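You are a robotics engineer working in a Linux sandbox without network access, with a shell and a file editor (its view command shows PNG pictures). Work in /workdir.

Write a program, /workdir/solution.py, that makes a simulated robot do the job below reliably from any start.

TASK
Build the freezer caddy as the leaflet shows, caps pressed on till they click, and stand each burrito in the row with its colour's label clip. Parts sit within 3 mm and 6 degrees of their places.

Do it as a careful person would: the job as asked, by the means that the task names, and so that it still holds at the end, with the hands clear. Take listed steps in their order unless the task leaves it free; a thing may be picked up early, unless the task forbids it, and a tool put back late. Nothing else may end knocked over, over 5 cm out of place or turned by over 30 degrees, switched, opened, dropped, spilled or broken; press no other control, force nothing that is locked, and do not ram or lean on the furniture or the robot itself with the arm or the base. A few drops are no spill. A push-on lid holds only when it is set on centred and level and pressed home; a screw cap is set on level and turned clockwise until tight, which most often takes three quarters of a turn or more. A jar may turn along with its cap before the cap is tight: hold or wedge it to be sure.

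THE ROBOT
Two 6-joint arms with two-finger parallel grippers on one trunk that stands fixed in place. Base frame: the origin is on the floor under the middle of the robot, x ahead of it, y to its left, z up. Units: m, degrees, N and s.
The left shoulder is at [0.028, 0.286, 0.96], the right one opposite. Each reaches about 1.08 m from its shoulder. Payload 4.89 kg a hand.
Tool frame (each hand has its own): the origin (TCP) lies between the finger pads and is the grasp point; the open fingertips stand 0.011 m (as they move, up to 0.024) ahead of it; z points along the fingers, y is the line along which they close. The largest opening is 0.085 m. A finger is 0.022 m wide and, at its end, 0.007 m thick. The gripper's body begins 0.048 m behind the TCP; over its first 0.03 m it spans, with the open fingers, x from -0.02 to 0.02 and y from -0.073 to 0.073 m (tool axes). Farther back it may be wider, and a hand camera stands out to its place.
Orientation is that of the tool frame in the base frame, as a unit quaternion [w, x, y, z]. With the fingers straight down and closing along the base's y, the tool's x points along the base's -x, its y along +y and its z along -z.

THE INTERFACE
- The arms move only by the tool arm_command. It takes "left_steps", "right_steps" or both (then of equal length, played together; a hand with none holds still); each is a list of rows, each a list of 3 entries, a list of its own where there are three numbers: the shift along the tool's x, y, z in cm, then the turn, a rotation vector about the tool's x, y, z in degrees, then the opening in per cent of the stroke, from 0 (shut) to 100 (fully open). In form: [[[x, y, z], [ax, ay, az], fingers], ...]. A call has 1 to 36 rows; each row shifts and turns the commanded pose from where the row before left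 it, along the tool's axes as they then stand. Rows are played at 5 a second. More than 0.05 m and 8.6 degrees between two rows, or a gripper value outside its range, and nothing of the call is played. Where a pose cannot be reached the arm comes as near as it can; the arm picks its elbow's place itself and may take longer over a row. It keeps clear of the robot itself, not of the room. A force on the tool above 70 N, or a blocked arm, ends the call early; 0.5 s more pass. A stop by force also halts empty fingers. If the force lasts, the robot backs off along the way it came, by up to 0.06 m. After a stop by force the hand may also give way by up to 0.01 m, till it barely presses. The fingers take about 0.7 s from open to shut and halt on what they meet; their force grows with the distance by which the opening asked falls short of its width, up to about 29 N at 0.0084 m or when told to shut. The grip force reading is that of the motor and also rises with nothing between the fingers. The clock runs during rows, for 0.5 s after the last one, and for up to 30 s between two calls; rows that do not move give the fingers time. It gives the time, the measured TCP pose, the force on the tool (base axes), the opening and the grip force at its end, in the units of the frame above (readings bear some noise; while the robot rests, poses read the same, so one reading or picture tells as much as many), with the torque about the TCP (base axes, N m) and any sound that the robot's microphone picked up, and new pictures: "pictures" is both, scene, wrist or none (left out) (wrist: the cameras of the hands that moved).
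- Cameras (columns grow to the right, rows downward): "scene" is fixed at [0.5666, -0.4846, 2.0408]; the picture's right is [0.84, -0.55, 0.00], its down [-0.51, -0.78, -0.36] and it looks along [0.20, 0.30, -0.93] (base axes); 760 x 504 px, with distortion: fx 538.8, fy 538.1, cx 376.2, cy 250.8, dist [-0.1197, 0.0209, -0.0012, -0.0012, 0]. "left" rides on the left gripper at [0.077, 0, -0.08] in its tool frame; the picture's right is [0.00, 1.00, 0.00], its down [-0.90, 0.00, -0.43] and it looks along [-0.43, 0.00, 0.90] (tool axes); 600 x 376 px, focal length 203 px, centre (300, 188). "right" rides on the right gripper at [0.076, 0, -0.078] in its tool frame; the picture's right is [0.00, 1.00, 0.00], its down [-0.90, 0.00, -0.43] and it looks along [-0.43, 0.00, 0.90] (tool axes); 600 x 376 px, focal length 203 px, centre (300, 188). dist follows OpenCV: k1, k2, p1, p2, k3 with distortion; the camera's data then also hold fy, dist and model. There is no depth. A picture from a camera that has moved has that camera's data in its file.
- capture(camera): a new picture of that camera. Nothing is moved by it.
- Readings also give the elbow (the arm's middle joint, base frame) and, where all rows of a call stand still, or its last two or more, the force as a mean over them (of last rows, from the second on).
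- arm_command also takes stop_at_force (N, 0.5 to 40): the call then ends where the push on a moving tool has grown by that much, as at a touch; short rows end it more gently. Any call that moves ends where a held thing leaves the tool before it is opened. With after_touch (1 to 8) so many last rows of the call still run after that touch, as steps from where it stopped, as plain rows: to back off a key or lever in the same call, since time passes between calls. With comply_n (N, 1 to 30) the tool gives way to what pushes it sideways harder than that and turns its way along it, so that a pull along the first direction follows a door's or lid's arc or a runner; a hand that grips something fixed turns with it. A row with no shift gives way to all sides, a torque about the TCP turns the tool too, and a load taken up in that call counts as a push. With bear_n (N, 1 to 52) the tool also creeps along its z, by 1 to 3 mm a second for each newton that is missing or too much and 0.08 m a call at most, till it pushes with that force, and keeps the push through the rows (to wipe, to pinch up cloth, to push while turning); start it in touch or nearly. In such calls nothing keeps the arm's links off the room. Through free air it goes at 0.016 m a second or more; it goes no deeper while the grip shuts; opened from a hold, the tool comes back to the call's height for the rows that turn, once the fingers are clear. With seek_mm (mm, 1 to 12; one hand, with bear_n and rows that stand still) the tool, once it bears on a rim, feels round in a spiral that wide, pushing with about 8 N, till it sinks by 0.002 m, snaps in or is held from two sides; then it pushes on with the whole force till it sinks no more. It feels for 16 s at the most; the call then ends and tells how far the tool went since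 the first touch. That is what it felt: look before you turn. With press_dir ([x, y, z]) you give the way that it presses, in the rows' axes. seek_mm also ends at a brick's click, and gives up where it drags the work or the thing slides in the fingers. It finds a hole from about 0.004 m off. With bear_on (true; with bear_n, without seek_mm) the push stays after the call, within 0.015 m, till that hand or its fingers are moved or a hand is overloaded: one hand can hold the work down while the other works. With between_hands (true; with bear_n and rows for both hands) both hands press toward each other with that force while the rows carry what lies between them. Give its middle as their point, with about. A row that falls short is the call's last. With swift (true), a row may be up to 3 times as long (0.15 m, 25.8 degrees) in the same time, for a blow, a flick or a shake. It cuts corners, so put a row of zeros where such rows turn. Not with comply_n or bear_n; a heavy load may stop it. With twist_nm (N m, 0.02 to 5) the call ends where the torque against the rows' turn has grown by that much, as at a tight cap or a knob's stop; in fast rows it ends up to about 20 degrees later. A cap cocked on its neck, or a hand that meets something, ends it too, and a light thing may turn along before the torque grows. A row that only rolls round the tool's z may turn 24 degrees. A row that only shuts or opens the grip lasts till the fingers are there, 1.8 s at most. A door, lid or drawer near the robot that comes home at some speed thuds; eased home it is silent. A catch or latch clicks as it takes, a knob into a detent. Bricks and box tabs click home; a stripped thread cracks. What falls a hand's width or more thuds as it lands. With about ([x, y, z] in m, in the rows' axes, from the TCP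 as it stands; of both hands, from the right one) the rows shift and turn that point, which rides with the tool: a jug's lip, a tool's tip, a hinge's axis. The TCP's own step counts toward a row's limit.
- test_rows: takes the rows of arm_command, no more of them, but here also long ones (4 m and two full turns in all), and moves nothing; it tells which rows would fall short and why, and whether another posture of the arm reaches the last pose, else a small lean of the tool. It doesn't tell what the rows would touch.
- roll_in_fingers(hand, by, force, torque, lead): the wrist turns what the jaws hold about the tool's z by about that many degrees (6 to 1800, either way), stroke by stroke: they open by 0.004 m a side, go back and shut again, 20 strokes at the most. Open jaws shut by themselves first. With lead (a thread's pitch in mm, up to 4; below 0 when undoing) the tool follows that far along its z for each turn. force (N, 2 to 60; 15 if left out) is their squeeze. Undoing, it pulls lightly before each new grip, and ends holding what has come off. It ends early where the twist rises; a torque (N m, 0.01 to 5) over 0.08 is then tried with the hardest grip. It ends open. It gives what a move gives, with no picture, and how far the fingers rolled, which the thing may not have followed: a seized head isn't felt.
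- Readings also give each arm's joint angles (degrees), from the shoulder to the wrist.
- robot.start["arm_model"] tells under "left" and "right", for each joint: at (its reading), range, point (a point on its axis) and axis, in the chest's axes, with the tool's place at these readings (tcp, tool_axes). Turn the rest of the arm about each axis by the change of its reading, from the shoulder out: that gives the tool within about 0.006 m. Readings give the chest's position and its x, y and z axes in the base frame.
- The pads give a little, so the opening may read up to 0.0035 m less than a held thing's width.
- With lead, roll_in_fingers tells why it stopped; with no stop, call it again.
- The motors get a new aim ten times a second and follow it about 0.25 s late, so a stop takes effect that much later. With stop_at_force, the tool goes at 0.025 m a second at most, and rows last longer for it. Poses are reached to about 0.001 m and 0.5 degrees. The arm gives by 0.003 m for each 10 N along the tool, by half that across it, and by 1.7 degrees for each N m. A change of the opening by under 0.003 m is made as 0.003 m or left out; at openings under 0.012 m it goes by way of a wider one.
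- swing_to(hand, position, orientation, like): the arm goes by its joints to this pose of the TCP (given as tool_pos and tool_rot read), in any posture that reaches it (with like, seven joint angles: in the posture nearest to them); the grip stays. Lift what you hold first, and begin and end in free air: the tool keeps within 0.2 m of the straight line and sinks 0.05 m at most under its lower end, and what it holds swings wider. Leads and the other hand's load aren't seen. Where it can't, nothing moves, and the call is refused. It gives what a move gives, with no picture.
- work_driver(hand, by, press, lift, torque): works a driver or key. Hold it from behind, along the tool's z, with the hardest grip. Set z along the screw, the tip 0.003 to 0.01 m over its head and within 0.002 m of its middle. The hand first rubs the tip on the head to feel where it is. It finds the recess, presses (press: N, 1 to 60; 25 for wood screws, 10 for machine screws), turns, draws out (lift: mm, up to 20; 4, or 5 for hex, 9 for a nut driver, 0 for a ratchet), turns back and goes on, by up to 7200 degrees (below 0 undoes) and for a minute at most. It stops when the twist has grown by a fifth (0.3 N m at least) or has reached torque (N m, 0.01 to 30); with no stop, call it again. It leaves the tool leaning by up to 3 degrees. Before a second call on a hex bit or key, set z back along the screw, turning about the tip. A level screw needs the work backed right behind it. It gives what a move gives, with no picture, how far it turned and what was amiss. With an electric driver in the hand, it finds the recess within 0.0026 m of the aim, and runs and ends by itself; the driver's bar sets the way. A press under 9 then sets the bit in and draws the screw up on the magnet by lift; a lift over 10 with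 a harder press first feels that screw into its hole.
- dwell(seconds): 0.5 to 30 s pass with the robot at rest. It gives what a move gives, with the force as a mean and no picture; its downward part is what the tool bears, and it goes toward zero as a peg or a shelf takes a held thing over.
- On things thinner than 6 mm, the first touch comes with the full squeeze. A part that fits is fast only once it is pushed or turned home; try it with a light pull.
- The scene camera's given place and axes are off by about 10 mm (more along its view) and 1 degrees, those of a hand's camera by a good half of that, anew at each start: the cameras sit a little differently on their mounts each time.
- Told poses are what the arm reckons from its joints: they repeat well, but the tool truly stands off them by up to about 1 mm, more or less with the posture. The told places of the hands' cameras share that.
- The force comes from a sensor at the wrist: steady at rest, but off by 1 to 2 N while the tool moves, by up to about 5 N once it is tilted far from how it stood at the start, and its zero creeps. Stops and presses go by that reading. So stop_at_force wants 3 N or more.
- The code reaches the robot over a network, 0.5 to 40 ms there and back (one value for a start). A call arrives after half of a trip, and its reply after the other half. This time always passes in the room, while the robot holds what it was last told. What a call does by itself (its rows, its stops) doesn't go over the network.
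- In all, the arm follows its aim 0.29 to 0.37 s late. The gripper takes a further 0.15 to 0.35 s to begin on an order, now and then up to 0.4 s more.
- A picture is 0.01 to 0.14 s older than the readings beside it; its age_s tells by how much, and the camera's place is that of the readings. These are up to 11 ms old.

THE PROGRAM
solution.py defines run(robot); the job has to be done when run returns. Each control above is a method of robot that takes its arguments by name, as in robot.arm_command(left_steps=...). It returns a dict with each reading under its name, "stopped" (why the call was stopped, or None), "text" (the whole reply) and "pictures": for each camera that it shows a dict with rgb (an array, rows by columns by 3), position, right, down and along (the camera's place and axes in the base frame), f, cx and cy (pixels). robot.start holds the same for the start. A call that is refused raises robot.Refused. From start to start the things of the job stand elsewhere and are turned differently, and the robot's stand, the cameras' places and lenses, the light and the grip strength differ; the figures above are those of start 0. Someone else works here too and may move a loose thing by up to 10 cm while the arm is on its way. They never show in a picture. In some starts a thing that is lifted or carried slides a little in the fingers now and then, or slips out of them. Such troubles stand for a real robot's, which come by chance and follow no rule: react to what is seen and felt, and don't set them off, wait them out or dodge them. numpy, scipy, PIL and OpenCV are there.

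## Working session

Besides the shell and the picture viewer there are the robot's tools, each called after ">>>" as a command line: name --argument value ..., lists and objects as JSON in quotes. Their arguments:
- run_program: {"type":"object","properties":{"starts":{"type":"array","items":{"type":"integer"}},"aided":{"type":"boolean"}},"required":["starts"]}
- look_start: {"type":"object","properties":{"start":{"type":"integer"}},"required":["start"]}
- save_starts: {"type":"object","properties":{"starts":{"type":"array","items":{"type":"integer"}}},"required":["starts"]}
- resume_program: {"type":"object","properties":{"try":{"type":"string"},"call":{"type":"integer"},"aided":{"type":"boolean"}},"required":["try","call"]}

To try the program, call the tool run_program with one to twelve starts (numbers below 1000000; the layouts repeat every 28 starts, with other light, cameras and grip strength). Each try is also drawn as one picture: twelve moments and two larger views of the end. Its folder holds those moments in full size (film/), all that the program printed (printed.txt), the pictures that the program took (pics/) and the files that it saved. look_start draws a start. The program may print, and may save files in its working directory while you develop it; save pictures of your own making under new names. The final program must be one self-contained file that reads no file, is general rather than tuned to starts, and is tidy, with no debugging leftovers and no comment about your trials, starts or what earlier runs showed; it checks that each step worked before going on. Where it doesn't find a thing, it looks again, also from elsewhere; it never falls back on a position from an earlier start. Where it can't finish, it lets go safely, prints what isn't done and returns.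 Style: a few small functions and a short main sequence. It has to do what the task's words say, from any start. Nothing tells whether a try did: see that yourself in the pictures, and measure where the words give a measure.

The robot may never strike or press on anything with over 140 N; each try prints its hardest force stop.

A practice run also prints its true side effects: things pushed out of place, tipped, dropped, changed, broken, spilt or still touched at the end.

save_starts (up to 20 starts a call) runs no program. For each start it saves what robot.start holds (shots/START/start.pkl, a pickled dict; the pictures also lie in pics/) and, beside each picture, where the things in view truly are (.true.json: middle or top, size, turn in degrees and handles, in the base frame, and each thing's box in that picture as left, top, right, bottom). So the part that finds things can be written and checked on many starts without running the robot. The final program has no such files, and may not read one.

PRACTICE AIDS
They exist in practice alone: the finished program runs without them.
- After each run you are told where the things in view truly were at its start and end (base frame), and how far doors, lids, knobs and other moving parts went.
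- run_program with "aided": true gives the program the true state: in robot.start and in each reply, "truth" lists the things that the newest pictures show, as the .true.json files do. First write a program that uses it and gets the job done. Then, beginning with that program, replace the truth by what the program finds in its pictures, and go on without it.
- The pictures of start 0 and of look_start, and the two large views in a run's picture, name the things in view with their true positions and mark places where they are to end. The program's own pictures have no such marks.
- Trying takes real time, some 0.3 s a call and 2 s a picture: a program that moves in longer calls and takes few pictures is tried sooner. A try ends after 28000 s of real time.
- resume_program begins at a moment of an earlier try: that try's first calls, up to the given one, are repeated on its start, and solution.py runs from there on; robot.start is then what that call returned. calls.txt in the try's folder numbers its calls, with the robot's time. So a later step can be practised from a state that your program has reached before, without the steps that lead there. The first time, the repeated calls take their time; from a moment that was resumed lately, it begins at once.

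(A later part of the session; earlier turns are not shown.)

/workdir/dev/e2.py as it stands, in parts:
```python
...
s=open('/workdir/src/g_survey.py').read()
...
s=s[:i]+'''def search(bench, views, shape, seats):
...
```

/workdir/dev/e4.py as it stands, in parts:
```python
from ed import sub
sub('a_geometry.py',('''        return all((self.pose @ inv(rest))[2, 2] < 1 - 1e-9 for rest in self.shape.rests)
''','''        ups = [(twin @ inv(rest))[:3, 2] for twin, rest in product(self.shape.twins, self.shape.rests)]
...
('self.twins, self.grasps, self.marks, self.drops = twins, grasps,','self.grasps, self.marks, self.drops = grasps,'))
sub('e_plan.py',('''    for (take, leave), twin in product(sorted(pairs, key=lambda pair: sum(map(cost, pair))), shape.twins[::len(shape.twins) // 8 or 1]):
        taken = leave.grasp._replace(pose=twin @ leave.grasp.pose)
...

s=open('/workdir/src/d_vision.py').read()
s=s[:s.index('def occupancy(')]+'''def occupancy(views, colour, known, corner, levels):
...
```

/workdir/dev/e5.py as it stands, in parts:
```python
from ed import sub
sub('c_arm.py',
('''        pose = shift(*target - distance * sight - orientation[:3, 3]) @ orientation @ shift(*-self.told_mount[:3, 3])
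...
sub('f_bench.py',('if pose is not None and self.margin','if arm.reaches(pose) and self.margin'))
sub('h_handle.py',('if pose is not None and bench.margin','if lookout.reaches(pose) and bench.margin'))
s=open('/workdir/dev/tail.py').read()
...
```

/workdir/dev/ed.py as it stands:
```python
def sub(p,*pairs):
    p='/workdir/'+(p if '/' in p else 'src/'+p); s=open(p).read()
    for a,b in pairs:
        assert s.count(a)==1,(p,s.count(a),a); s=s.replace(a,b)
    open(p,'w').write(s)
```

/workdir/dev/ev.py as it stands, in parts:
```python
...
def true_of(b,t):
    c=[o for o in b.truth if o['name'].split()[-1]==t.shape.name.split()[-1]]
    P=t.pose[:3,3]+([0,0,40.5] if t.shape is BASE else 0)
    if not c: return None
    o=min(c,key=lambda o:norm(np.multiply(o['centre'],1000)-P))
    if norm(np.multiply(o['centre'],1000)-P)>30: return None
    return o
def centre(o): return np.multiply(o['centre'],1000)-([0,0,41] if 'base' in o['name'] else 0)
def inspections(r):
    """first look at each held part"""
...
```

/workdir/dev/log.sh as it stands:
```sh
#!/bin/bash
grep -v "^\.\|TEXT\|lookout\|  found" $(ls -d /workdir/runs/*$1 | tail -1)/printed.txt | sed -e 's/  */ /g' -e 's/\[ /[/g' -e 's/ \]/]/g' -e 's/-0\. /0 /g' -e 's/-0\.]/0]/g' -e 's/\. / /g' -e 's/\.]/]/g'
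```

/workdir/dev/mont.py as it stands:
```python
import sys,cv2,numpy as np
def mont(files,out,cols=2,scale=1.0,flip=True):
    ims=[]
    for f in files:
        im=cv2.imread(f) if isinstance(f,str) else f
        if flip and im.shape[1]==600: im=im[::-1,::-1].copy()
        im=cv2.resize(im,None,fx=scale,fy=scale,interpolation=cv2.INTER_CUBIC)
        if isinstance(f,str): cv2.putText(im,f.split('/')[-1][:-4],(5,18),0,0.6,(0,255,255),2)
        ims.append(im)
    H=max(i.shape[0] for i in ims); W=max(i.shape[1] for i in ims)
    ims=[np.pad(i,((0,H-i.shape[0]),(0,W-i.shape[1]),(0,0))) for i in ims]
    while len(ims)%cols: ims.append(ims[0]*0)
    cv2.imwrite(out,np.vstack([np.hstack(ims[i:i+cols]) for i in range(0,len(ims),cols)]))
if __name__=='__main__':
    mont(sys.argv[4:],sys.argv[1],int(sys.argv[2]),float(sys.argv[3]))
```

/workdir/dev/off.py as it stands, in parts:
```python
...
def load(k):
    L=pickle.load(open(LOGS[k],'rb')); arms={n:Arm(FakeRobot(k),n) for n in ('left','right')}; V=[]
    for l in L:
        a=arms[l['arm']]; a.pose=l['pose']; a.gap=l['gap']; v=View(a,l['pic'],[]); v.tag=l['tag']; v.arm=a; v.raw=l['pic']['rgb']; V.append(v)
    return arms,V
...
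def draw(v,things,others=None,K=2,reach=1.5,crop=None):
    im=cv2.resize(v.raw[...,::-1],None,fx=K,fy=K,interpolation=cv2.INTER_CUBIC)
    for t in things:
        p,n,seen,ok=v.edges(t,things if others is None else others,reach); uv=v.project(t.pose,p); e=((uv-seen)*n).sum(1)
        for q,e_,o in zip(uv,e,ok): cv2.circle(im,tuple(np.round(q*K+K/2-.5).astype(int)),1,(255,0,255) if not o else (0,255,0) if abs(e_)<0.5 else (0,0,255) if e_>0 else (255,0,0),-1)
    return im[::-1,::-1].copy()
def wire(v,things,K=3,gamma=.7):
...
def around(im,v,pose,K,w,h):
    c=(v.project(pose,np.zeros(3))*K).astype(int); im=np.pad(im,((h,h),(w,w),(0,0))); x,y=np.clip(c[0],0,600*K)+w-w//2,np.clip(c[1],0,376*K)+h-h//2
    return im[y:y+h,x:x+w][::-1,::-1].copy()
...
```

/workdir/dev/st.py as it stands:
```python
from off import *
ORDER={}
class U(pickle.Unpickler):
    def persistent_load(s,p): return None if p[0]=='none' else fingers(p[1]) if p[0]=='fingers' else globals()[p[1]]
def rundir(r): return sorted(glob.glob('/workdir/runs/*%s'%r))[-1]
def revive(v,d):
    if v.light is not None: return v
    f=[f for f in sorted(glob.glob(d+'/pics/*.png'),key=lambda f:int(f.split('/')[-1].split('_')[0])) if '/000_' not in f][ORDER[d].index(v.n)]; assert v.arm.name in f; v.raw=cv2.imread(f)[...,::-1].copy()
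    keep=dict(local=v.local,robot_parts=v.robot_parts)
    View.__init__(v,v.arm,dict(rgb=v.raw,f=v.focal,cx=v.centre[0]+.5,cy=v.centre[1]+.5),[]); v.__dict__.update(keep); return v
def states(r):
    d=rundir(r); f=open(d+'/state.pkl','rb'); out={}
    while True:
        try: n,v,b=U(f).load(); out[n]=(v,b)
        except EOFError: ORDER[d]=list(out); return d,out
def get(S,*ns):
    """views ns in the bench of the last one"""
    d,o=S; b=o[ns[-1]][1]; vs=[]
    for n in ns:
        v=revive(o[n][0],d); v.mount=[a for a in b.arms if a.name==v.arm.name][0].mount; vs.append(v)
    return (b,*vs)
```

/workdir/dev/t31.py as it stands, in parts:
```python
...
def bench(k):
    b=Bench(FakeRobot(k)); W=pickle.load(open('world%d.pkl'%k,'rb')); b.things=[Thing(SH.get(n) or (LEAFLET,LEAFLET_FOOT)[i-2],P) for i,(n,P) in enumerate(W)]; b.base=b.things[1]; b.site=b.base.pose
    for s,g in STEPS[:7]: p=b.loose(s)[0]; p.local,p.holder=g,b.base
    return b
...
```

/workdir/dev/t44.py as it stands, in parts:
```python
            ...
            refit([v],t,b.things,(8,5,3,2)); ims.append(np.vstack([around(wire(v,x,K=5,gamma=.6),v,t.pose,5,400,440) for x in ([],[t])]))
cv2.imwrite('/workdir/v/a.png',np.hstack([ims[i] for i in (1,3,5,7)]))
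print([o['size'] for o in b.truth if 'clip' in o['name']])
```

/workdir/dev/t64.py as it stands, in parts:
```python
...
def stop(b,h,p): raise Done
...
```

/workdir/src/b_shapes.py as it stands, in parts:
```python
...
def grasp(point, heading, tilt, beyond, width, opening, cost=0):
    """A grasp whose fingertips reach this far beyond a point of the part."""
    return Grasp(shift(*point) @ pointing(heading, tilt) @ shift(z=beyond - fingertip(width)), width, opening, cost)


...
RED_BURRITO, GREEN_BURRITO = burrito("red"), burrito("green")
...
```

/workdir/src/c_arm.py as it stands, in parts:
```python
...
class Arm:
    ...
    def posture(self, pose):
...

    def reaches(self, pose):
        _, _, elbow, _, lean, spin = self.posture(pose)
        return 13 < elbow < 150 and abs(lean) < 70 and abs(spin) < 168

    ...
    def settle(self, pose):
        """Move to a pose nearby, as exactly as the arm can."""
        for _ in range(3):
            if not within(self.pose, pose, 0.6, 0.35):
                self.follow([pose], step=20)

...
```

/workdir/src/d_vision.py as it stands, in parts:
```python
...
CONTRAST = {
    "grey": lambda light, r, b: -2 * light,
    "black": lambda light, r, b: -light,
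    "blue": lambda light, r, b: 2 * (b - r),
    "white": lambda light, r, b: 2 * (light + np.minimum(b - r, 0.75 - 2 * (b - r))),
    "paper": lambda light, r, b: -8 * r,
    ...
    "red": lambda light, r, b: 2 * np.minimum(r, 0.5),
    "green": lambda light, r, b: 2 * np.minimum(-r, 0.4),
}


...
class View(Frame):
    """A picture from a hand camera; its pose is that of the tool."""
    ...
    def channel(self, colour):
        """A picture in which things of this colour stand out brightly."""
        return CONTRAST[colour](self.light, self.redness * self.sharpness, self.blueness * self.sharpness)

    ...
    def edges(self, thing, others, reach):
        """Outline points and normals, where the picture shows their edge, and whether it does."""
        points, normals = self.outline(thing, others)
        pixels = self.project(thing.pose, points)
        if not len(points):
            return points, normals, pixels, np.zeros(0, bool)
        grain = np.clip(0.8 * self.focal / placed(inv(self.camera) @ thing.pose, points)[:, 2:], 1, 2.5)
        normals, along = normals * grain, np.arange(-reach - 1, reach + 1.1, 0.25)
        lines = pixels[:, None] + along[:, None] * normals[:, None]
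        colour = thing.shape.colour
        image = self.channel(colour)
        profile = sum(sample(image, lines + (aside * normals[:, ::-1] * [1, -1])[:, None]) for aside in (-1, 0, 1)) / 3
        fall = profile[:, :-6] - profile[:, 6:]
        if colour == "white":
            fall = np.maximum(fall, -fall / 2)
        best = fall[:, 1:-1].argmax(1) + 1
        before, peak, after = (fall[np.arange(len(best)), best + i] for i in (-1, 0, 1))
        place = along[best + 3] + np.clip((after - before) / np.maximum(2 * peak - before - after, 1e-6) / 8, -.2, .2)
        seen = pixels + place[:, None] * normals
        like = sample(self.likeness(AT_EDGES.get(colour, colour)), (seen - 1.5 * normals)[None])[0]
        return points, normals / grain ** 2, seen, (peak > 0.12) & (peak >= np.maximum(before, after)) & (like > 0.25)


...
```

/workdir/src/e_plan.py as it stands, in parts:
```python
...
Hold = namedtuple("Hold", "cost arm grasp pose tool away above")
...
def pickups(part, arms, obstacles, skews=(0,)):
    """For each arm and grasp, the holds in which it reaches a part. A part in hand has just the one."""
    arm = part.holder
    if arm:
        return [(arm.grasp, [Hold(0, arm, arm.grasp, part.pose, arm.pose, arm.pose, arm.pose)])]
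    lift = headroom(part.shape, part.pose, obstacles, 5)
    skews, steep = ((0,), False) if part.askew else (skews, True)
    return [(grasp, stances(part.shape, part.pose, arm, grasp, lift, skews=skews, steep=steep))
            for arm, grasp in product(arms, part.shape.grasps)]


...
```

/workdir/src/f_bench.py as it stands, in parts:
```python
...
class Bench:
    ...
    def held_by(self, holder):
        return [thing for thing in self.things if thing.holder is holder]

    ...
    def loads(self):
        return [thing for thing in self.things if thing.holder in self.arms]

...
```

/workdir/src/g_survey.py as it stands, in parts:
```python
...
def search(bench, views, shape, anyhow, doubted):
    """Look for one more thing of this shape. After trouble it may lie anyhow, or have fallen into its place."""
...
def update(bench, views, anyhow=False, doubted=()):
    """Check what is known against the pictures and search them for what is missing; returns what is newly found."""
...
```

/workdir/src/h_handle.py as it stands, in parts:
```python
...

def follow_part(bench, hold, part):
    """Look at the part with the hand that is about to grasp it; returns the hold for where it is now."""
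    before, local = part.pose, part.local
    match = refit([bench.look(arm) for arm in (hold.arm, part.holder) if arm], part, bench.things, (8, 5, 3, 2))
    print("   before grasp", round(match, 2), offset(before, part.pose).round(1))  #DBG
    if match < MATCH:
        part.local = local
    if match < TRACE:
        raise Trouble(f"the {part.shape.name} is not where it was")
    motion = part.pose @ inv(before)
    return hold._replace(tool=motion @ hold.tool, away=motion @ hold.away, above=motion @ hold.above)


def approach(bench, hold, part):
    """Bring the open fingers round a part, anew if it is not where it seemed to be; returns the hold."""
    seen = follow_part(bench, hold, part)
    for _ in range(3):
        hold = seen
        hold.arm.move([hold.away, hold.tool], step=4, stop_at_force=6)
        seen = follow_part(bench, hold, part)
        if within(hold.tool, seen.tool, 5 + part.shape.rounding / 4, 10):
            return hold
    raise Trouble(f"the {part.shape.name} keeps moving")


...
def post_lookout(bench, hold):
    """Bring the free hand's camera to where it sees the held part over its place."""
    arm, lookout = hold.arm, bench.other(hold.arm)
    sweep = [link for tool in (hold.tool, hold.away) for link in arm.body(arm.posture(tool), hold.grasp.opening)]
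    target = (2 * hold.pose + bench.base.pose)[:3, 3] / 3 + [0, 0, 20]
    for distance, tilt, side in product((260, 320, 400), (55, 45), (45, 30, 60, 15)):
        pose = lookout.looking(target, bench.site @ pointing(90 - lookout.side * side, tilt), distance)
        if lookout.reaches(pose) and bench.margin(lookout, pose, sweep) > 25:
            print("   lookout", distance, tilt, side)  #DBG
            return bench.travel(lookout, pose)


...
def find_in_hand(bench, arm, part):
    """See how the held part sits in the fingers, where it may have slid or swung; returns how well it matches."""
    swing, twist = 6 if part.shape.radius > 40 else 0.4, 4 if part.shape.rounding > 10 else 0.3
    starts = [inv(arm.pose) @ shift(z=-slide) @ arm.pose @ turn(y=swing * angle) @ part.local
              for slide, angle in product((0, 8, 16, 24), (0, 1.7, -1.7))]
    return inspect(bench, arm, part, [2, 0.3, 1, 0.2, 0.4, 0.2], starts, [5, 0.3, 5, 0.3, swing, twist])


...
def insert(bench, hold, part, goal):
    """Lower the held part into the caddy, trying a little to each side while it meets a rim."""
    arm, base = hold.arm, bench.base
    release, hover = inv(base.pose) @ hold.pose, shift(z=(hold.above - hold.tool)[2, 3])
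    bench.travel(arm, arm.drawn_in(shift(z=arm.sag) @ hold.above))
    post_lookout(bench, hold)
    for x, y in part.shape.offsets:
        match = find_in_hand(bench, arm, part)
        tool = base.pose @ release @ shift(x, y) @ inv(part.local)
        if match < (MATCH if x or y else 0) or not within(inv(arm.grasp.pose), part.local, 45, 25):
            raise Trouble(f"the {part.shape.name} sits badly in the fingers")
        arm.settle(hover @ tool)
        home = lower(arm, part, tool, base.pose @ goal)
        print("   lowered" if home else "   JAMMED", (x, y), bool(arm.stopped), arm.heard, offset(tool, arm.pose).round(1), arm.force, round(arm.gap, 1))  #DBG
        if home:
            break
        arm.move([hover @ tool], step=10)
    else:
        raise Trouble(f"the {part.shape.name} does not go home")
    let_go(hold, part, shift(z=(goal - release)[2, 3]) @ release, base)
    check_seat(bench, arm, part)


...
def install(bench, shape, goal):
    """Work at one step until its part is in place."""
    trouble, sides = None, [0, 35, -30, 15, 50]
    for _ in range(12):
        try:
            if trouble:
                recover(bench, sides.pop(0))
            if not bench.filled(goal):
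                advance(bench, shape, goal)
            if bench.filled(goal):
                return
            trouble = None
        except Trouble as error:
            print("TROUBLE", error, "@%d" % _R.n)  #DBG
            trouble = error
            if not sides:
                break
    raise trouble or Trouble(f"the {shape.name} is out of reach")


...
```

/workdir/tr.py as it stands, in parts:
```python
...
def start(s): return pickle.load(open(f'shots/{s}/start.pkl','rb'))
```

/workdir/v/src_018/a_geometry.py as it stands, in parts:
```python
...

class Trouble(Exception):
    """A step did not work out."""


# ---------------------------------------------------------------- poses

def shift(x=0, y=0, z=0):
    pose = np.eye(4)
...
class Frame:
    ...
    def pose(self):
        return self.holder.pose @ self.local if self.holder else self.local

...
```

```bash
cd /workdir; dev/log.sh 021_start44 | grep -A60 "^green clip @361" | cut -c1-150 | sed -n '4,12p;26,40p'; cd dev;  cat > t62.py <<'E'
from st import *
ims=[]
for arg in sys.argv[1:]:
    r,ns=arg.split(':'); S=states(r); ns=eval(ns); ns=ns if isinstance(ns,tuple) else (ns,)
    for n in ns:
        n=min(k for k in S[1] if k>=n); b,v=get(S,n); p=(b.loads() or [min(b.held_by(None),key=lambda t:norm((t.pose-v.pose)[:3,3]))])[0]; K=int(os.environ.get('K',4))
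        im=around(wire(v,[p],K=K),v,p.pose,K,500,400); cv2.putText(im,'%s %d'%(r,n),(5,20),0,.6,(0,255,255)); ims.append(im)
ims+=[ims[0]*0]*(-len(ims)%3); cv2.imwrite("/workdir/v/a.png",np.vstack([np.hstack(ims[i:i+3]) for i in range(0,len(ims),3)]))
E
OMP_NUM_THREADS=1 K=3 python t62.py 021_start44:371,373,380 021_start55:519,520,506
```

```text
 gripped 40.3 [-0.2 0.3 -0.1 0.2 0.1 0.2] [-0.2 -0.2 1.4]
 inspect @375 0.77 1.0 [-1 -0.2 0.5 0 0 -0.1] [0 -0.4 -0.3 0 0 0] TRUE[0.4 0.3 0.2] tilt 0
 JAMMED (0, 0.0) True [-2.4 0.2 -8.4 0 -0.3 0.2] [-0.2 -0.1 1.8] 39.9
 inspect @382 0.76 0.89 [0.2 0.3 -0.5 0 0 0] [0 0.2 -0.2 0 0 0] TRUE[0.3 0.1 1.1] tilt 0
 JAMMED (0, 1.2) True [-3.9 -0.3 -11.2 -0.1 0.1 -0.2] [0 -0.5 2.7] 39.9
 inspect @388 0.74 0.86 [0.2 -0.1 0.2 0 0 0] [0 0.2 -0.2 0 0 0] TRUE[0.6 0.5 0.6] tilt 0
 JAMMED (0, -1.2) True [-3.8 0 -10.6 -0.1 0 0.3] [0.5 -0.4 2.5] 39.9
 inspect @395 0.76 0.95 [-0.1 0 -0.2 0 0 -0.1] [0 -0.3 0.1 0 0 0] TRUE[-0.5 0.4 0.3] tilt 0
 JAMMED (0, 2.4) True [-4.1 -0.4 -11.1 -0.2 0 0] [0.4 -0.5 2.8] 39.9
 JAMMED (0, 1.2) True [-3.9 0.2 -11.2 0 0.1 0] [0.3 -0.7 3] 39.9
 inspect @468 0.74 0.95 [0.1 0.1 0 0 0 0] [0 0.1 -0.1 0 0 0] TRUE[0.2 0 0.6] tilt 0
 lowered (0, -1.2) False [-0.3 0.4 0.4 -0.3 -0.2 -0.1] [0.4 -0.5 1.2] 39.9
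 inspect @474 0.75 0.63 [0.1 -0.3 0 0 0 0.1] [-0.1 -0.9 0.2 -0.1 -0.5 -0.1] TRUE[-0.3 0.6 0] tilt 0
red burrito @475 t1138 (-392 -48 21 up+y yaw -179) TRUE[-0.5 -0.2 0] tilt 90 [L c22 t45 r0 e66 s-48 o52 g(-7 35)] [L c20 t45 r0 e38 s43 o52 g(-7 35)]
 before grasp 0.89 [0.4 0 0.4 0 0.7 0]
 before grasp 0.78 [0.2 0 0.3 0 -0.1 0]
 gripped 41.6 [-0.1 0.3 0.2 -0.2 -0.2 0.2] [0.6 -1 2.5]
 inspect @487 0.74 0.65 [-0.1 0.9 1.1 0 0 0.1] [0.3 -0.2 -0.7 -0.1 -0.2 0] TRUE[0.3 -1 -0.1] tilt 1
 lowered (0, 0) True [1.4 0.2 0.1 0.2 -0.3 -0.2] [-1.2 -1.1 2.2] 41.6
 inspect @496 0.78 0.83 [-0.5 0.3 -0.5 0 0 0] [-1.8 -0.4 -0.3 0.5 0.2 0] TRUE[-0.1 0.2 -0.1] tilt 0
red burrito @497 t1204 (-397 -122 21 up+y yaw -172) TRUE[-0.8 -0.3 0] tilt 90 [L c14 t30 r0 e82 s-47 o52 g(-9 40)] [L c37 t60 r0 e79 s-2 o52 g(-9 40)]
 before grasp 0.66 [0.3 0 0.9 0 -0.9 0]
 before grasp 0.76 [-0.3 0 0.2 0 0.1 0]
 gripped 41.6 [0 -0.3 0.3 0.1 -0.2 0] [-0.7 -1.9 1.6]
```

View /workdir/v/a.png

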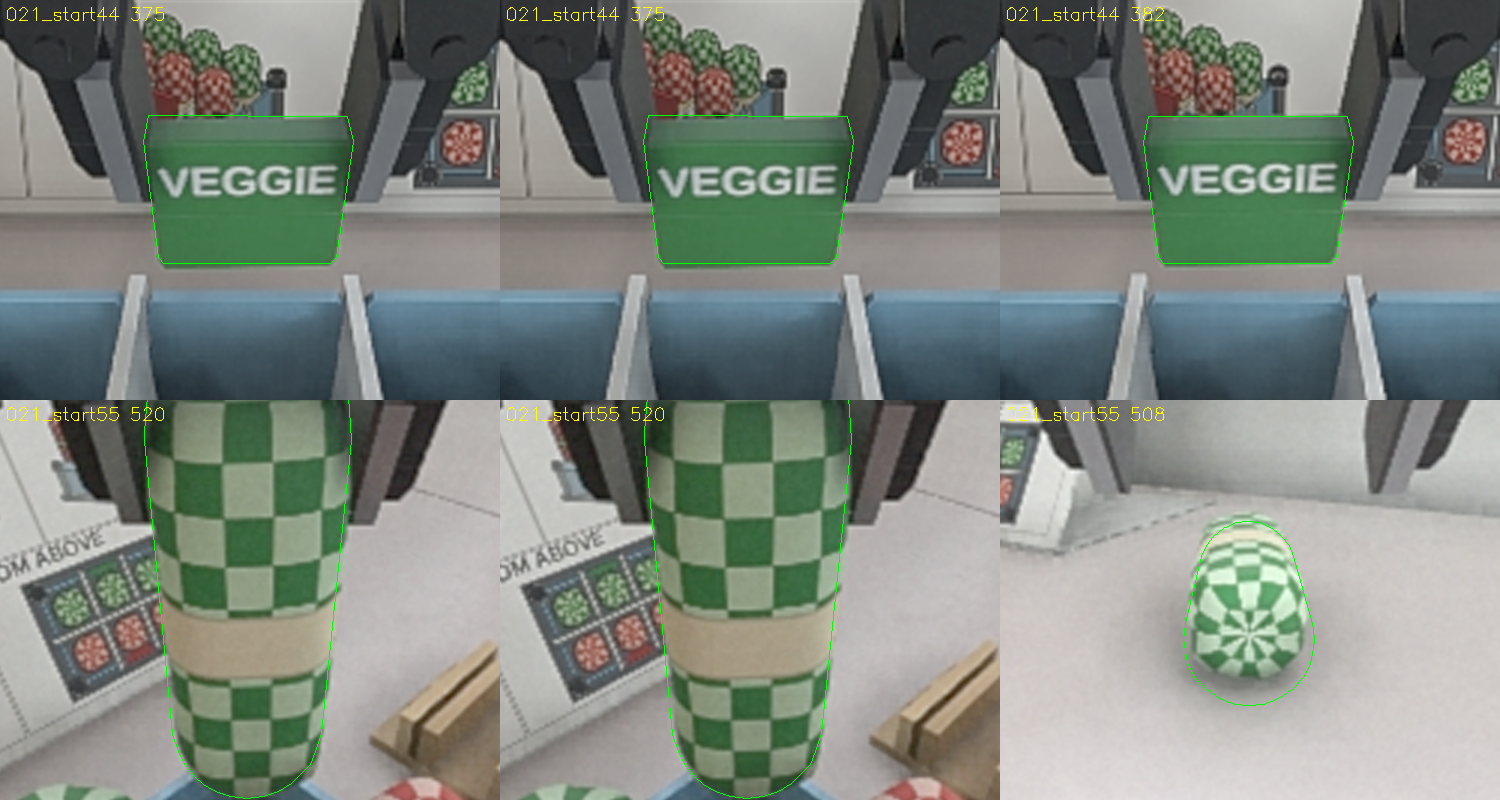

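```bash
cd /workdir; cat > dev/t65.py <<'E'
import glob,re,numpy as np
def vec(s): return np.array([float(x) for x in s.split()])
rows=[];rec=[]
for d in sorted(glob.glob('/workdir/runs/0[12]*_start*')):
    if int(d.split('/')[-1][:3])<16: continue
    part=None;last=None;re_=None
    for l in open(d+'/printed.txt'):
        m=re.match(r'((?:red |green |side |end |short |long )?\w+) @',l)
        if m: part=m.group(1); hold=re.findall(r'\[([LR]) c\S+ t(\S+) .*? o(\d+)',l)[-1]; seq=[]; rows.append((d[-11:],part,hold,seq))
        if '(reconsidered)' in l: re_=l.split()[1:]
        if 'inspect' in l:
            last=l
            if re_ and re_[0]=='False': rec.append((part,d[-11:],re_[2],re.sub(r'\s+',' ',l)))
            re_=None
        m=re.match(r'\s+(JAMMED|lowered) \((.*?),(.*?)\).*?\[(.*?)\]',l)
        if m and part:
            t=re.search(r'TRUE\[(.*?)\]',last); o=vec(m.group(4))
            seq.append('%s%s:%.0f(%s)'%(m.group(1)[0],m.group(3).strip(),np.linalg.norm(o[:3]),'%.1f'%vec(t.group(1))[1] if t else ''))
n=0
for r in rows:
    if 'clip' in r[1] and r[3]:
        n+=1
        if len(r[3])>1: print(r[0],r[1],r[2],*r[3])
print(n,'clips', sum(1 for r in rows if 'clip' in r[1] and r[3] and r[2][2]=='54'),'by ends')
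for r in sorted(rec):
    if 'burr' in r[0]: print(r[0][:1],r[1],r[2],re.sub(r'\[.*?\]','',r[3],1)[9:])
E
python dev/t65.py | cut -c1-150
```

```text
016_start17 green clip ('L', '45', '54') J0:7(1.3) J0:7(-2.9) J0:7(-3.1) l1.5:1(-3.2)
016_start23 red clip ('L', '45', '54') J0:7(0.9) l0:1(0.1)
/016_start4 green clip ('R', '20', '54') J0:12(0.7) l0:2(1.0)
/018_start7 green clip ('R', '20', '54') J0.0:12(1.2) J1.2:12(1.2) J-1.2:1(1.1) J2.4:13(1.3) l-2.4:1(1.0)
019_start19 red clip ('L', '55', '54') J0.0:6(0.3) J1.2:7(0.1) l-1.2:1(0.3)
020_start19 red clip ('L', '0', '22') J0.0:12(0.3) J1.2:11(0.4) l-1.2:2(0.7)
021_start44 green clip ('R', '20', '54') J0.0:9(0.3) J1.2:12(0.1) J-1.2:11(0.5) J2.4:12(0.4) J-2.4:12(-0.1)
021_start44 green clip ('R', '20', '54') J0.0:12(1.1) J1.2:12(0.9) l-1.2:1(-0.0)
42 clips 17 by ends
g /016_start2 0.27 @513 0.65 0.61  [-12.7 0.2 -7.5 -0.1 8.3 0. ] TRUE[1.3 0.6 0.4] tilt 10 
g /016_start4 0.36 @458 0.66 0.54  [ 3.9 -0.6 -0.9 -0.1 -4.5 -0. ] TRUE[ 0.4 -1.2 0.9] tilt 176 
g /018_start0 0.31 @729 0.7 0.5  [ 4.1 -0. -2.6 0.6 -12. -0.6] TRUE[-3. -2.2 3.5] tilt 180 
g /018_start0 0.35 @736 0.78 0.51  [-4. -0.3 -0.1 -2.2 6.2 3.9] TRUE[0.7 1.2 4.1] tilt 168 
g /018_start0 0.4 @837 0.73 0.5  [ 2.8 -0.1 -1.2 0.9 -2.3 -1.5] TRUE[-1.8 -1.7 0.8] tilt 0 
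g /018_start7 0.43 @943 0.7 0.52  [ 1.2 -0.4 -0.8 -1.3 -1. 1.1] TRUE[ 0.2 -0.5 0.1] tilt 0 
g /019_start0 0.06 @740 0.69 0.31  [ 1.1 0.1 -16.6 -0.2 1.9 0.2] TRUE[-10.4 -9.8 5.6] tilt 159 
g /019_start0 0.21 @844 0.72 0.31  [-5.5 0. -0.9 -0.1 5.8 0.1] TRUE[-11. -6.2 4.5] tilt 160 
g /019_start0 0.22 @839 0.72 0.32  [-2.4 0.1 -1.1 0.1 7.1 -0. ] TRUE[-11.3 -6.3 4.8] tilt 158 
g /019_start0 0.27 @850 0.71 0.41  [-5. -0.1 -2.5 0.4 11.4 -0.1] TRUE[-10.1 -6.6 5. ] tilt 158 
g /019_start0 0.28 @867 0.66 0.43  [-2.6 -0.1 -0.7 0. 3.6 0. ] TRUE[-9.6 -8.1 3.6] tilt 162 
g /019_start0 0.29 @900 0.68 0.41  [-5.5 -0.2 -1.6 -0.8 6. 0. ] TRUE[-9.1 -6. 2.5] tilt 160 
g /019_start0 0.3 @862 0.69 0.39  [-5.8 0. -0.3 -0.3 7.1 0.1] TRUE[-10. -6.9 4.4] tilt 160 
g /019_start0 0.31 @874 0.68 0.38  [-6.4 -0. -0.3 -0.5 8.7 0.1] TRUE[-9.7 -7.2 2.6] tilt 159 
g /019_start0 0.35 @886 0.67 0.44  [-6.6 -0. -0.6 -0.7 8.2 0. ] TRUE[-9.5 -6.3 2.7] tilt 159 
g /019_start0 0.41 @974 0.7 0.57  [-2.8 0.1 -1.7 -1.5 3.8 -1.7] TRUE[ 0.2 -1.2 -0.8] tilt 3 
g /019_start5 0.34 @942 0.71 0.49  [ 1.5 -0.4 -4.9 0.1 -2.2 -0.1] TRUE[-0.4 -0. 0.7] tilt 2 
g /020_start0 0.45 @497 0.68 0.53  [-0.7 -0.2 -0.3 -0.8 -2.1 0.8] TRUE[-0.9 0.4 0.3] tilt 180 
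g 020_start18 0.68 @605 0.68 0.67  [-0.8 -0.3 -0.1 1.3 0.4 -0. ] TRUE[0.6 0.2 0.7] tilt 180 
g 020_start22 0.24 @435 0.72 0.48  [ 10.1 0.2 -1.1 -0.6 -13.5 0.7] TRUE[-1.1 -2.9 -0.3] tilt 168 
g 021_start41 0.41 @438 0.74 0.57  [ 1.4 -0.3 -3.6 -0.5 -3.8 0.4] TRUE[-0.7 -0.1 1. ] tilt 179 
g 021_start44 0.23 @568 0.67 0.59  [ 6.6 -0.3 -5. 0.5 -8.2 -0.6] TRUE[ 0. -0.7 0.8] tilt 174 
g 021_start44 0.43 @550 0.71 0.55  [ 1.7 0. -0. -4. -2.8 4.6] TRUE[ 0.4 -1. 0.8] tilt 180 
g 021_start55 0.41 @520 0.71 0.49  [ 2.4 -0.1 -5.2 0.6 -11.6 -1. ] TRUE[-1.6 -1.8 5.6] tilt 1 
r /018_start0 0.49 @541 0.83 0.7  [-5.7 0. -2.6 0.3 7.8 0.4] TRUE[-1.4 0.2 0. ] tilt 175 
r /018_start7 0.57 @779 0.81 0.65  [-3.2 0.2 -3.1 -0.9 -2.5 -0.5] TRUE[ 1.5 -0.2 -1.8] tilt 3 
r /018_start7 0.66 @799 0.72 0.76  [-0.4 0.2 -1.6 1.4 -0.3 -1.7] TRUE[ 0.3 -1.3 0.1] tilt 180 
r /019_start0 0.42 @675 0.8 0.62  [ 2.4 0.3 -0.9 1.9 -4.8 -3. ] TRUE[-0. 0. 0.4] tilt 176 
r /019_start5 0.51 @796 0.81 0.7  [ 0.6 0.2 -0.7 -0.3 5.2 -0.3] TRUE[ 1. -0.1 -0.4] tilt 176 
r /020_start0 0.65 @416 0.77 0.74  [ 0.2 0.1 -1.2 0. -1.6 -0. ] TRUE[ 0.3 -0.5 1.8] tilt 0 
r /020_start2 0.66 @594 0.77 0.76  [-0.1 0.3 -1.4 1.4 -0.2 -1.5] TRUE[0.7 0.2 0.2] tilt 180 
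r 016_start23 0.54 @413 0.78 0.59  [ 0.1 -0.3 -1.3 -0.1 3.3 -0. ] TRUE[1.3 0.4 0.8] tilt 179 
r 020_start19 0.62 @555 0.73 0.7  [-1.6 0.3 -1.4 1.4 -2.2 -1.8] TRUE[ 0.8 1.4 -0.5] tilt 180 
r 020_start19 0.68 @526 0.78 0.72  [-1.5 0.2 0.8 -0.6 3.4 -0. ] TRUE[ 0. 1.8 -1.3] tilt 0 
r 021_start38 0.69 @381 0.77 0.76  [ 0.3 -0.1 -0.9 1.5 1.2 -1.9] TRUE[ 0.1 -0.1 0.7] tilt 179 
r 021_start41 0.55 @340 0.77 0.6  [ 1.8 0.1 -1.3 2.1 -0.5 -2.3] TRUE[ 1. -0.9 1.2] tilt 179 
r 021_start49 0.48 @372 0.78 0.61  [ 0.5 0.2 -1.4 2.9 0.1 -3.7] TRUE[-0.5 0.5 1.3] tilt 179 
r 021_start49 0.65 @333 0.8 0.74  [ 1.5 0.1 -0.8 1.2 -2.5 -1.2] TRUE[-0. 0.2 1.2] tilt 0 
r 021_start55 0.5 @394 0.81 0.67  [ 3.5 0.5 -3.1 0. 1.3 -0.1] TRUE[ 0. -3. 1.9] tilt 180 /workdir/dev/t65.py:26: DeprecationWarning: 'count' is passed as positional argument
  if 'burr' in r[0]: print(r[0][:1],r[1],r[2],re.sub(r'\[.*?\]','',r[3],1)[9:])
```

```bash
cd /workdir/dev; cat > t66.py <<'E'
from st import *
import off
off.truth_error=lambda *a:''
ims=[]
for arg in sys.argv[1:]:
    r,n=arg.split(':'); n=int(n); S=states(r); b,v0,v1=get(S,n,n+1); p=b.loads()[0]
    for it in range(2):
        row=[around(draw(v,[p],b.things,K=K,reach=2)[::-1,::-1],v,p.pose,K,400,500) for v,K in ((v0,2),(v1,4))]; ims+=row
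        if not it:
            vs=iter((v0,v1)); b.look=lambda arm: next(vs); off.find_in_hand(b,p.holder,p)
cv2.imwrite("/workdir/v/a.png",np.vstack([np.hstack(ims[i:i+4]) for i in range(0,len(ims),4)]))
E
OMP_NUM_THREADS=1 python t66.py 021_start55:520 018_start0:729
```

```text
   (reconsidered) False 0.7 0.41
   inspect @520 0.71 0.49 [ 0.  -0.5 -0.7  0.   0.   0.2] [  2.4  -0.1  -5.2   0.6 -11.6  -1. ] 
   (reconsidered) False 0.75 0.31
   inspect @729 0.71 0.5 [ 0.1 -0.3 -0.5  0.   0.   0. ] [  4.1  -0.   -2.6   0.6 -12.   -0.6] 
```

View /workdir/v/a.png

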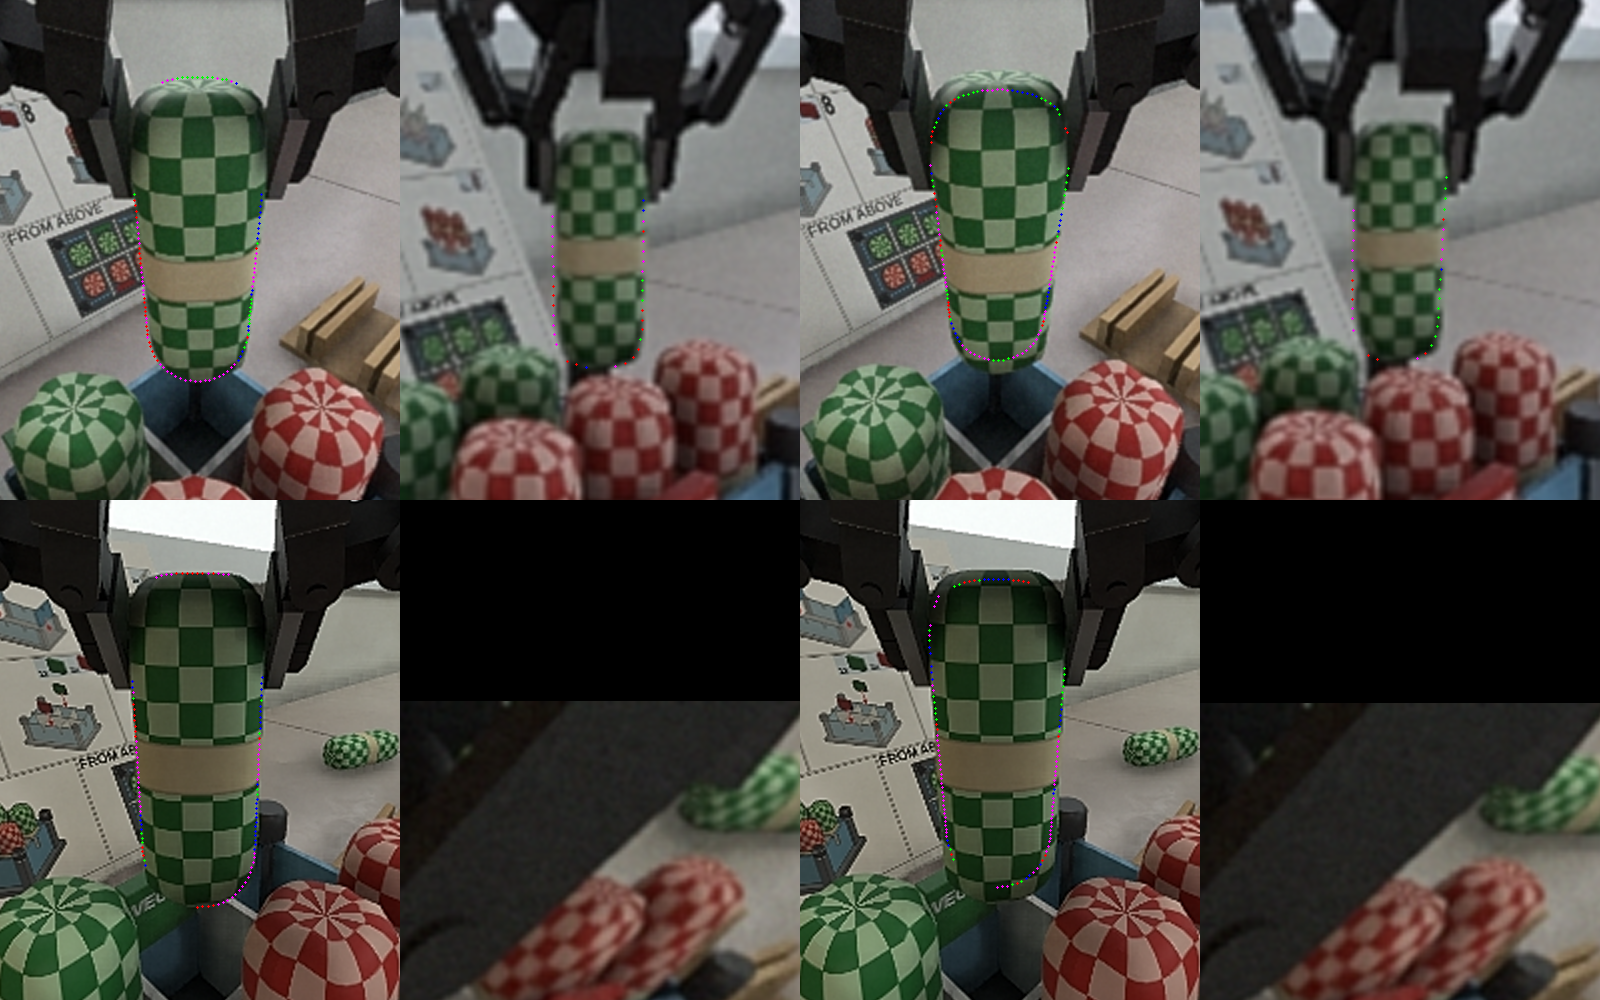

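```bash
cd /workdir/dev; cat > t67.py <<'E'
from ev import *
import off,io,contextlib
off.truth_error=lambda *a:''
# collect cases once
def cases(runs):
    for r in runs:
        for a,b,v0,v1,p in inspections(r):
            if p.shape.rounding>10 and p.holder.name==v0.arm.name:
                o=true_of(b,p)
                if o: yield r,a,b,v0,v1,p,o
MODES={'old':None,
 'cap':{'green':lambda l,r,b:2*np.minimum(np.minimum(-b,.45-2*r),.17),'red':lambda l,r,b:2*np.minimum(np.maximum(r,np.minimum(-b,.15)*(r>0)),.17)},
 'soft':{'green':lambda l,r,b:.6*np.tanh(np.minimum(-b,.45-2*r)/.2),'red':lambda l,r,b:.6*np.tanh(r/.2)},
}
old=dict(off.CONTRAST); res={m:[] for m in MODES}
for r,a,b,v0,v1,p,o in cases(sys.argv[1:]):
    keep=[(f,f.local) for f in (p,b.base,v1)]; line=''
    for m,C in MODES.items():
        off.CONTRAST.update(C or old); off.View.channel.cache_clear()
        for f,l in keep: f.local=l
        p.local=inv(p.holder.grasp.pose)
        vs=iter((v0,v1)); b.look=lambda arm: next(vs)
        with contextlib.redirect_stdout(io.StringIO()):
            try: q=off.find_in_hand(b,p.holder,p)
            except Trouble: q=0
        e=norm((centre(o)-p.pose[:3,3])[:2]); tt=min(o['tilt'],180-o['tilt']); te=np.degrees(np.arccos(abs(p.pose[2,2])))-tt
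        res[m].append((p.shape.colour=='green',q,e,abs(te),abs(centre(o)-p.pose[:3,3])[2])); line+=' | %.2f e%.1f t%+.0f'%(q,e,te)
    if max(x[-1][2] for x in res.values())>2.5 or max(x[-1][3] for x in res.values())>4: print(r,a,p.shape.colour,'tilt',tt,line,flush=True)
for m,x in res.items():
    x=np.array(x)
    for g in (0,1): y=x[x[:,0]==g]; print(m,'rg'[g],len(y),'mean',y[:,1:].mean(0),'min q',y[:,1].min().round(2),'max',y[:,2:].max(0))
E
export OMP_NUM_THREADS=1; timeout 560 python t67.py 021_start{55,38,41,44,48,49} 018_start0 > o1.txt 2>&1 & timeout 560 python t67.py 020_start{0,18,19,2,22} 016_start{2,4} > o2.txt 2>&1; wait; cat o1.txt o2.txt
```

```text
021_start55 394 red tilt 0  | 0.67 e3.0 t+1 | 0.67 e1.4 t+3 | 0.53 e0.9 t+0
021_start55 520 green tilt 1  | 0.49 e2.4 t+11 | 0.78 e0.8 t-1 | 0.90 e0.9 t-1
021_start38 404 green tilt 1  | 0.53 e2.2 t-1 | 0.62 e3.2 t-0 | 0.62 e2.6 t-1
021_start41 403 green tilt 4  | 0.48 e1.6 t-4 | 0.50 e2.7 t-4 | 0.57 e2.3 t+0
021_start44 550 green tilt 0  | 0.55 e1.0 t+5 | 0.62 e0.2 t+2 | 0.64 e0.4 t+2
021_start44 602 green tilt 0  | 0.46 e0.5 t+0 | 0.73 e2.4 t+0 | 0.81 e2.5 t+0
021_start48 488 green tilt 0  | 0.57 e2.7 t+0 | 0.60 e2.7 t+0 | 0.62 e2.8 t+0
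021_start49 396 green tilt 1  | 0.57 e1.4 t-1 | 0.59 e3.2 t-0 | 0.65 e3.2 t-0
018_start0 541 red tilt 5  | 0.70 e1.4 t+3 | 0.49 e3.8 t+5 | 0.58 e3.8 t+6
018_start0 729 green tilt 0  | 0.50 e3.8 t+12 | 0.78 e3.0 t+5 | 0.80 e1.6 t+3
018_start0 837 green tilt 0  | 0.49 e2.5 t+3 | 0.77 e2.4 t+0 | 0.80 e2.5 t+0
old r 20 mean [0.69 0.81 0.82 0.71] min q 0.58 max [2.98 2.79 1.86]
old g 21 mean [0.52 1.43 2.13 1.09] min q 0.37 max [ 3.75 11.86  5.64]
cap r 20 mean [0.66 0.9  1.26 0.99] min q 0.47 max [3.78 5.04 1.85]
cap g 21 mean [0.7  1.39 1.07 0.64] min q 0.5 max [3.2  5.4  1.39]
soft r 20 mean [0.65 0.9  1.14 0.94] min q 0.49 max [3.81 5.92 2.75]
soft g 21 mean [0.75 1.37 0.83 0.6 ] min q 0.57 max [3.2  3.4  1.47]
020_start0 532 green tilt 1  | 0.49 e0.5 t-1 | 0.95 e4.0 t+1 | 0.89 e1.7 t-1
020_start22 393 green tilt 0  | 0.55 e2.6 t+0 | 0.58 e1.0 t+2 | 0.54 e2.7 t+0
020_start22 435 green tilt 12  | 0.48 e3.1 t+1 | 0.61 e3.1 t+1 | 0.64 e3.2 t+1
016_start4 349 red tilt 0  | 0.56 e1.2 t+0 | 0.58 e2.7 t+0 | 0.59 e2.8 t+0
old r 21 mean [0.72 0.8  0.72 0.57] min q 0.56 max [1.54 2.8  1.85]
old g 21 mean [0.52 1.28 0.8  0.72] min q 0.4 max [3.12 3.26 1.38]
cap r 21 mean [0.67 0.85 0.73 0.67] min q 0.57 max [2.69 2.53 1.91]
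cap g 21 mean [0.73 1.27 0.69 0.62] min q 0.58 max [3.96 2.37 1.15]
soft r 21 mean [0.66 0.99 0.74 0.61] min q 0.5 max [2.83 2.33 1.79]
soft g 21 mean [0.75 1.25 0.54 0.55] min q 0.54 max [3.24 2.33 1.22]
```

```bash
cd /workdir/dev; export OMP_NUM_THREADS=1; python - <<'E'
from ed import sub
sub('d_vision.py',('''    "green": lambda light, r, b: 2 * np.minimum(-r, 0.4),
}''','''    "green": lambda light, r, b: 2 * np.minimum(-r, 0.4),
    "green checks": lambda light, r, b: 0.6 * np.tanh(np.minimum(-b, 0.45 - 2 * r) / 0.2),
}'''),
('''        image = self.channel(colour)''','''        image = self.channel("green checks" if thing.shape is GREEN_BURRITO else colour)'''))
sub('a_geometry.py',('''class Trouble(Exception):
    """A step did not work out."""
''','''class Trouble(Exception):
    """A step did not work out."""


class Misplanned(Trouble):
    """A closer look has shown that a step needs another plan."""
'''))
sub('e_plan.py',('''        return [(arm.grasp, [Hold(0, arm, arm.grasp, part.pose, arm.pose, arm.pose, arm.pose)])]''',
'''        grasp = arm.grasp._replace(pose=inv(part.local))
        return [(grasp, [Hold(0, arm, grasp, part.pose, arm.pose, arm.pose, arm.pose)])]'''))
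sub('h_handle.py',('''        hold = seen
''','''        hold = seen
        check_reach(hold.arm, hold.away, hold.tool, hold.above)
'''),
('''def follow_part(''','''def check_reach(arm, *poses):
    if not all(arm.reaches(pose, slack=2) for pose in poses):
        raise Misplanned(f"the {arm.name} arm would not reach")


def follow_part('''),
('''        arm.settle(hover @ tool)
''','''        check_reach(arm, hover @ tool, tool)
        arm.settle(hover @ tool)
'''),
('''            trouble = error
''','''            trouble = None if isinstance(error, Misplanned) else error
'''),
('''    for distance, tilt, side in product((260, 320, 400), (55, 45), (45, 30, 60, 15)):
''','''    heading = np.degrees(np.arctan2(*-(inv(bench.site) @ hold.tool)[1::-1, 0]))
    sides = sorted((45, 30, 60, 15, 80), key=lambda side: abs(90 - lookout.side * side - heading) < 25)
    for side, distance, tilt in sorted(product(sides, (260, 320, 400), (55, 45)), key=lambda stop: stop[1]):
'''))
sub('c_arm.py',('''    def reaches(self, pose):
        _, _, elbow, _, lean, spin = self.posture(pose)
        return 13 < elbow < 150 and abs(lean) < 70 and abs(spin) < 168''','''    def reaches(self, pose, slack=0):
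        _, _, elbow, _, lean, spin = self.posture(pose)
        return 13 - slack < elbow < 150 + slack and abs(lean) < 70 + slack and abs(spin) < 168 + slack'''))
E
grep -h "joint 3 at its end" ../runs/*/printed.txt | wc -l; python - <<'E'
import pickle
s=pickle.load(open('/workdir/shots/0/start.pkl','rb'))
for j in s['arm_model']['right']['joints']: print(j['range'],j['at'])
E
timeout 280 python t13.py 15 18 22 23 0 3 2>&1 | cut -c1-190 & timeout 280 python t13.py 9 11 14 19 26 2>&1 | cut -c1-190; wait; grep -h lookout ../runs/02[01]*/printed.txt | sort | uniq -c
```

```text
12
9 23 [0.38 0.82 0.79] 25 rr71 rr76 sp87 sp86 ep82 ep80 ld79 sd85 sd82 rb82 rb76 rb79 gb83 gb81 gb78 rc81 gc76 cc96 cc96 cc98 cc100
11 21 [0.33 0.8  0.84] 25 rr77 rr77 sp88 sp85 ep86 ep82 ld78 sd87 sd81 rb84 rb84 rb75 gb86 gb87 gb87 rc92 gc79(-1 1 0|-3) cc98 cc98 cc98 cc100
14 23 [0.5  0.8  0.68] 25 rr72 rr70 sp79 sp82 ep78 ep73 ld77 sd80 sd82 rb78 rb76 rb71 gb75 gb78 gb75 rc73 gc66 cc97 cc97 cc98 cc98
19 23 [0.56 0.82 0.74] 25 rr73 rr69 sp80 sp78 ep77 ep72 ld75 sd82 sd82 rb73 rb69 rb70 gb81 gb80(1 -0 1|3) gb76 rc89 gc78 cc95 cc94 cc97 cc99
26 23 [0.58 0.81 0.72] 25 rr68 rr72 sp76 sp76 ep65 ep64 ld77 sd86 sd85 rb77 rb70 rb78 gb89 gb91 gb88 rc87 gc87 cc95 cc96 cc92 cc100
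15 25 [0.49 0.81 0.75] 25 rr61 rr74 sp84 sp81 ep77 ep77 ld73 sd81 sd78 rb74 rb73 rb83 gb78 gb86 gb78 rc76 top+16 gc59 cc94 cc91 cc93 cc92
18 22 [0.36 0.83 0.67] 25 rr80 rr76 sp86 sp83 ep72 ep67 ld78 sd85 sd80 rb84 rb73 rb80 gb82 gb82 gb85 rc90 gc87 top-63 cc94 cc96 cc96 cc95
22 24 [0.52 0.8  0.72] 25 rr70 rr72 sp88 sp85 ep80 ep78 ld83 sd87 sd84 rb80 rb86 rb83 gb80 gb82 gb86 rc78 top-151 gc84 cc100 cc100 cc100 cc100
23 23 [0.54 0.82 0.78] 25 rr63 rr69 sp87 sp82 ep80 ep73 ld86 sd85 sd87 rb79 rb85 rb78 gb75 gb75 gb72 rc75 top+1 gc69(-2 0 0|-6) cc81 cc93 cc87 cc85
0 23 [0.41 0.83 0.72] 25 rr76 rr77 sp84 sp80 ep73 ep72 ld79 sd86 sd81 rb77 rb73 rb79 gb87 gb83 gb83 rc85 gc63 cc94 cc94 cc94 cc100
3 23 [0.35 0.81 0.72] 25 rr73 rr56 sp83 sp82 ep78 ep69 ld74 sd73 sd71 rb76 rb84 rb72 gb76 gb75 gb72 rc79 gc72(-1 1 0|-3) cc98 cc92 cc91 cc60
    155    lookout 260 55 45
      9    lookout 260 55 60
     38    lookout 320 55 45
     15    lookout 320 55 60
      3    lookout 400 55 45
      2    lookout 400 55 60Traceback (most recent call last):
  File "<stdin>", line 3, in <module>
KeyError: 'joints'
```

```bash
cd /workdir/dev; export OMP_NUM_THREADS=1; python - <<'E'
from ed import sub
sub('h_handle.py',('''    sides = sorted((45, 30, 60, 15, 80), key=lambda side: abs(90 - lookout.side * side - heading) < 25)
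    for side, distance, tilt in sorted(product(sides, (260, 320, 400), (55, 45)), key=lambda stop: stop[1]):
''','''    stops = product((260, 320, 400), (55, 45), (45, 30, 60, 15, 80))
    for distance, tilt, side in sorted(stops, key=lambda stop: abs(90 - lookout.side * stop[2] - heading) < 25):
'''),('''    """Bring the free hand's camera to where it sees the held part over its place."""''','''    """Bring the free hand's camera to where it sees the held part over its place, from another side if it can."""'''))
import pickle
s=pickle.load(open('/workdir/shots/0/start.pkl','rb'))
m=s['arm_model']['right']; print(str(m)[:900])
from st import *
S=states('021_start48')
for n in (292,295,296): 
    n=min(k for k in S[1] if k>=n); b=S[1][n][1]; print(n,[a.posture(a.pose).round(1) for a in b.arms])
S=states('021_start55')
for n in (520,526): 
    n=min(k for k in S[1] if k>=n); b=S[1][n][1]; print(n,[a.posture(a.pose).round(1) for a in b.arms])
E
```

```text
{'at': [5.21, -4.43, 0.0, 90.24, 85.81, 90.0, 5.21], 'range': [[-170.0, 170.0], [-95.0, 112.0], [0.0, 0.0], [2.0, 164.0], [-66.0, 273.0], [-170.0, 170.0], [-175.0, 175.0]], 'point': [[0.06, -0.42, 0.0], [0.0475, -0.2826, 0.0], [0.0475, -0.2826, 0.0], [0.0267, -0.416, 0.4237], [0.416, -0.3805, 0.4524], [0.4045, -0.254, 0.4524], [0.5041, -0.2449, 0.3524]], 'axis': [[0.0, 0.0, 1.0], [-0.0909, 0.9959, 0.0], [0.0, 0.0, 0.0], [-0.0909, 0.9959, 0.0], [0.0909, -0.9959, 0.0], [-0.9959, -0.0909, -0.0001], [0.0001, 0.0, -1.0]], 'slides': [False, False, False, False, False, False, False], 'tcp': [0.5041, -0.2449, 0.2104], 'tool_axes': [[-1.0, -0.0001, -0.0001], [-0.0001, 1.0, 0.0], [0.0001, 0.0, -1.0]]}
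292 [array([ 14.4, -16.4,  95.8,  -0.4,  -0.4, -14.1]), array([   2.6,   62.2,   23.4,  -14.9,   31.9, -117.1])]
299 [array([-11.7,  33. ,  51.8,  -8.2,   4.9,  29.8]), array([-14.3, -15.9,  95.3,   0.1,   0.1,  14.4])]
299 [array([-11.7,  33. ,  51.8,  -8.2,   4.9,  29.8]), array([-14.3, -15.9,  95.3,   0.1,   0.1,  14.4])]
520 [array([ -7.4,  -1.3, 113.6, -53. , -17.9, -12.9]), array([ 25.8,  52.9,  26.5, -19.3, -23.7, -48.5])]
532 [array([-19.1,  50.8,  20.4,  -8.3,   5.8,  33.9]), array([-8.1, 46.4, 18.8, -0.1,  0. ,  7.8])]
```

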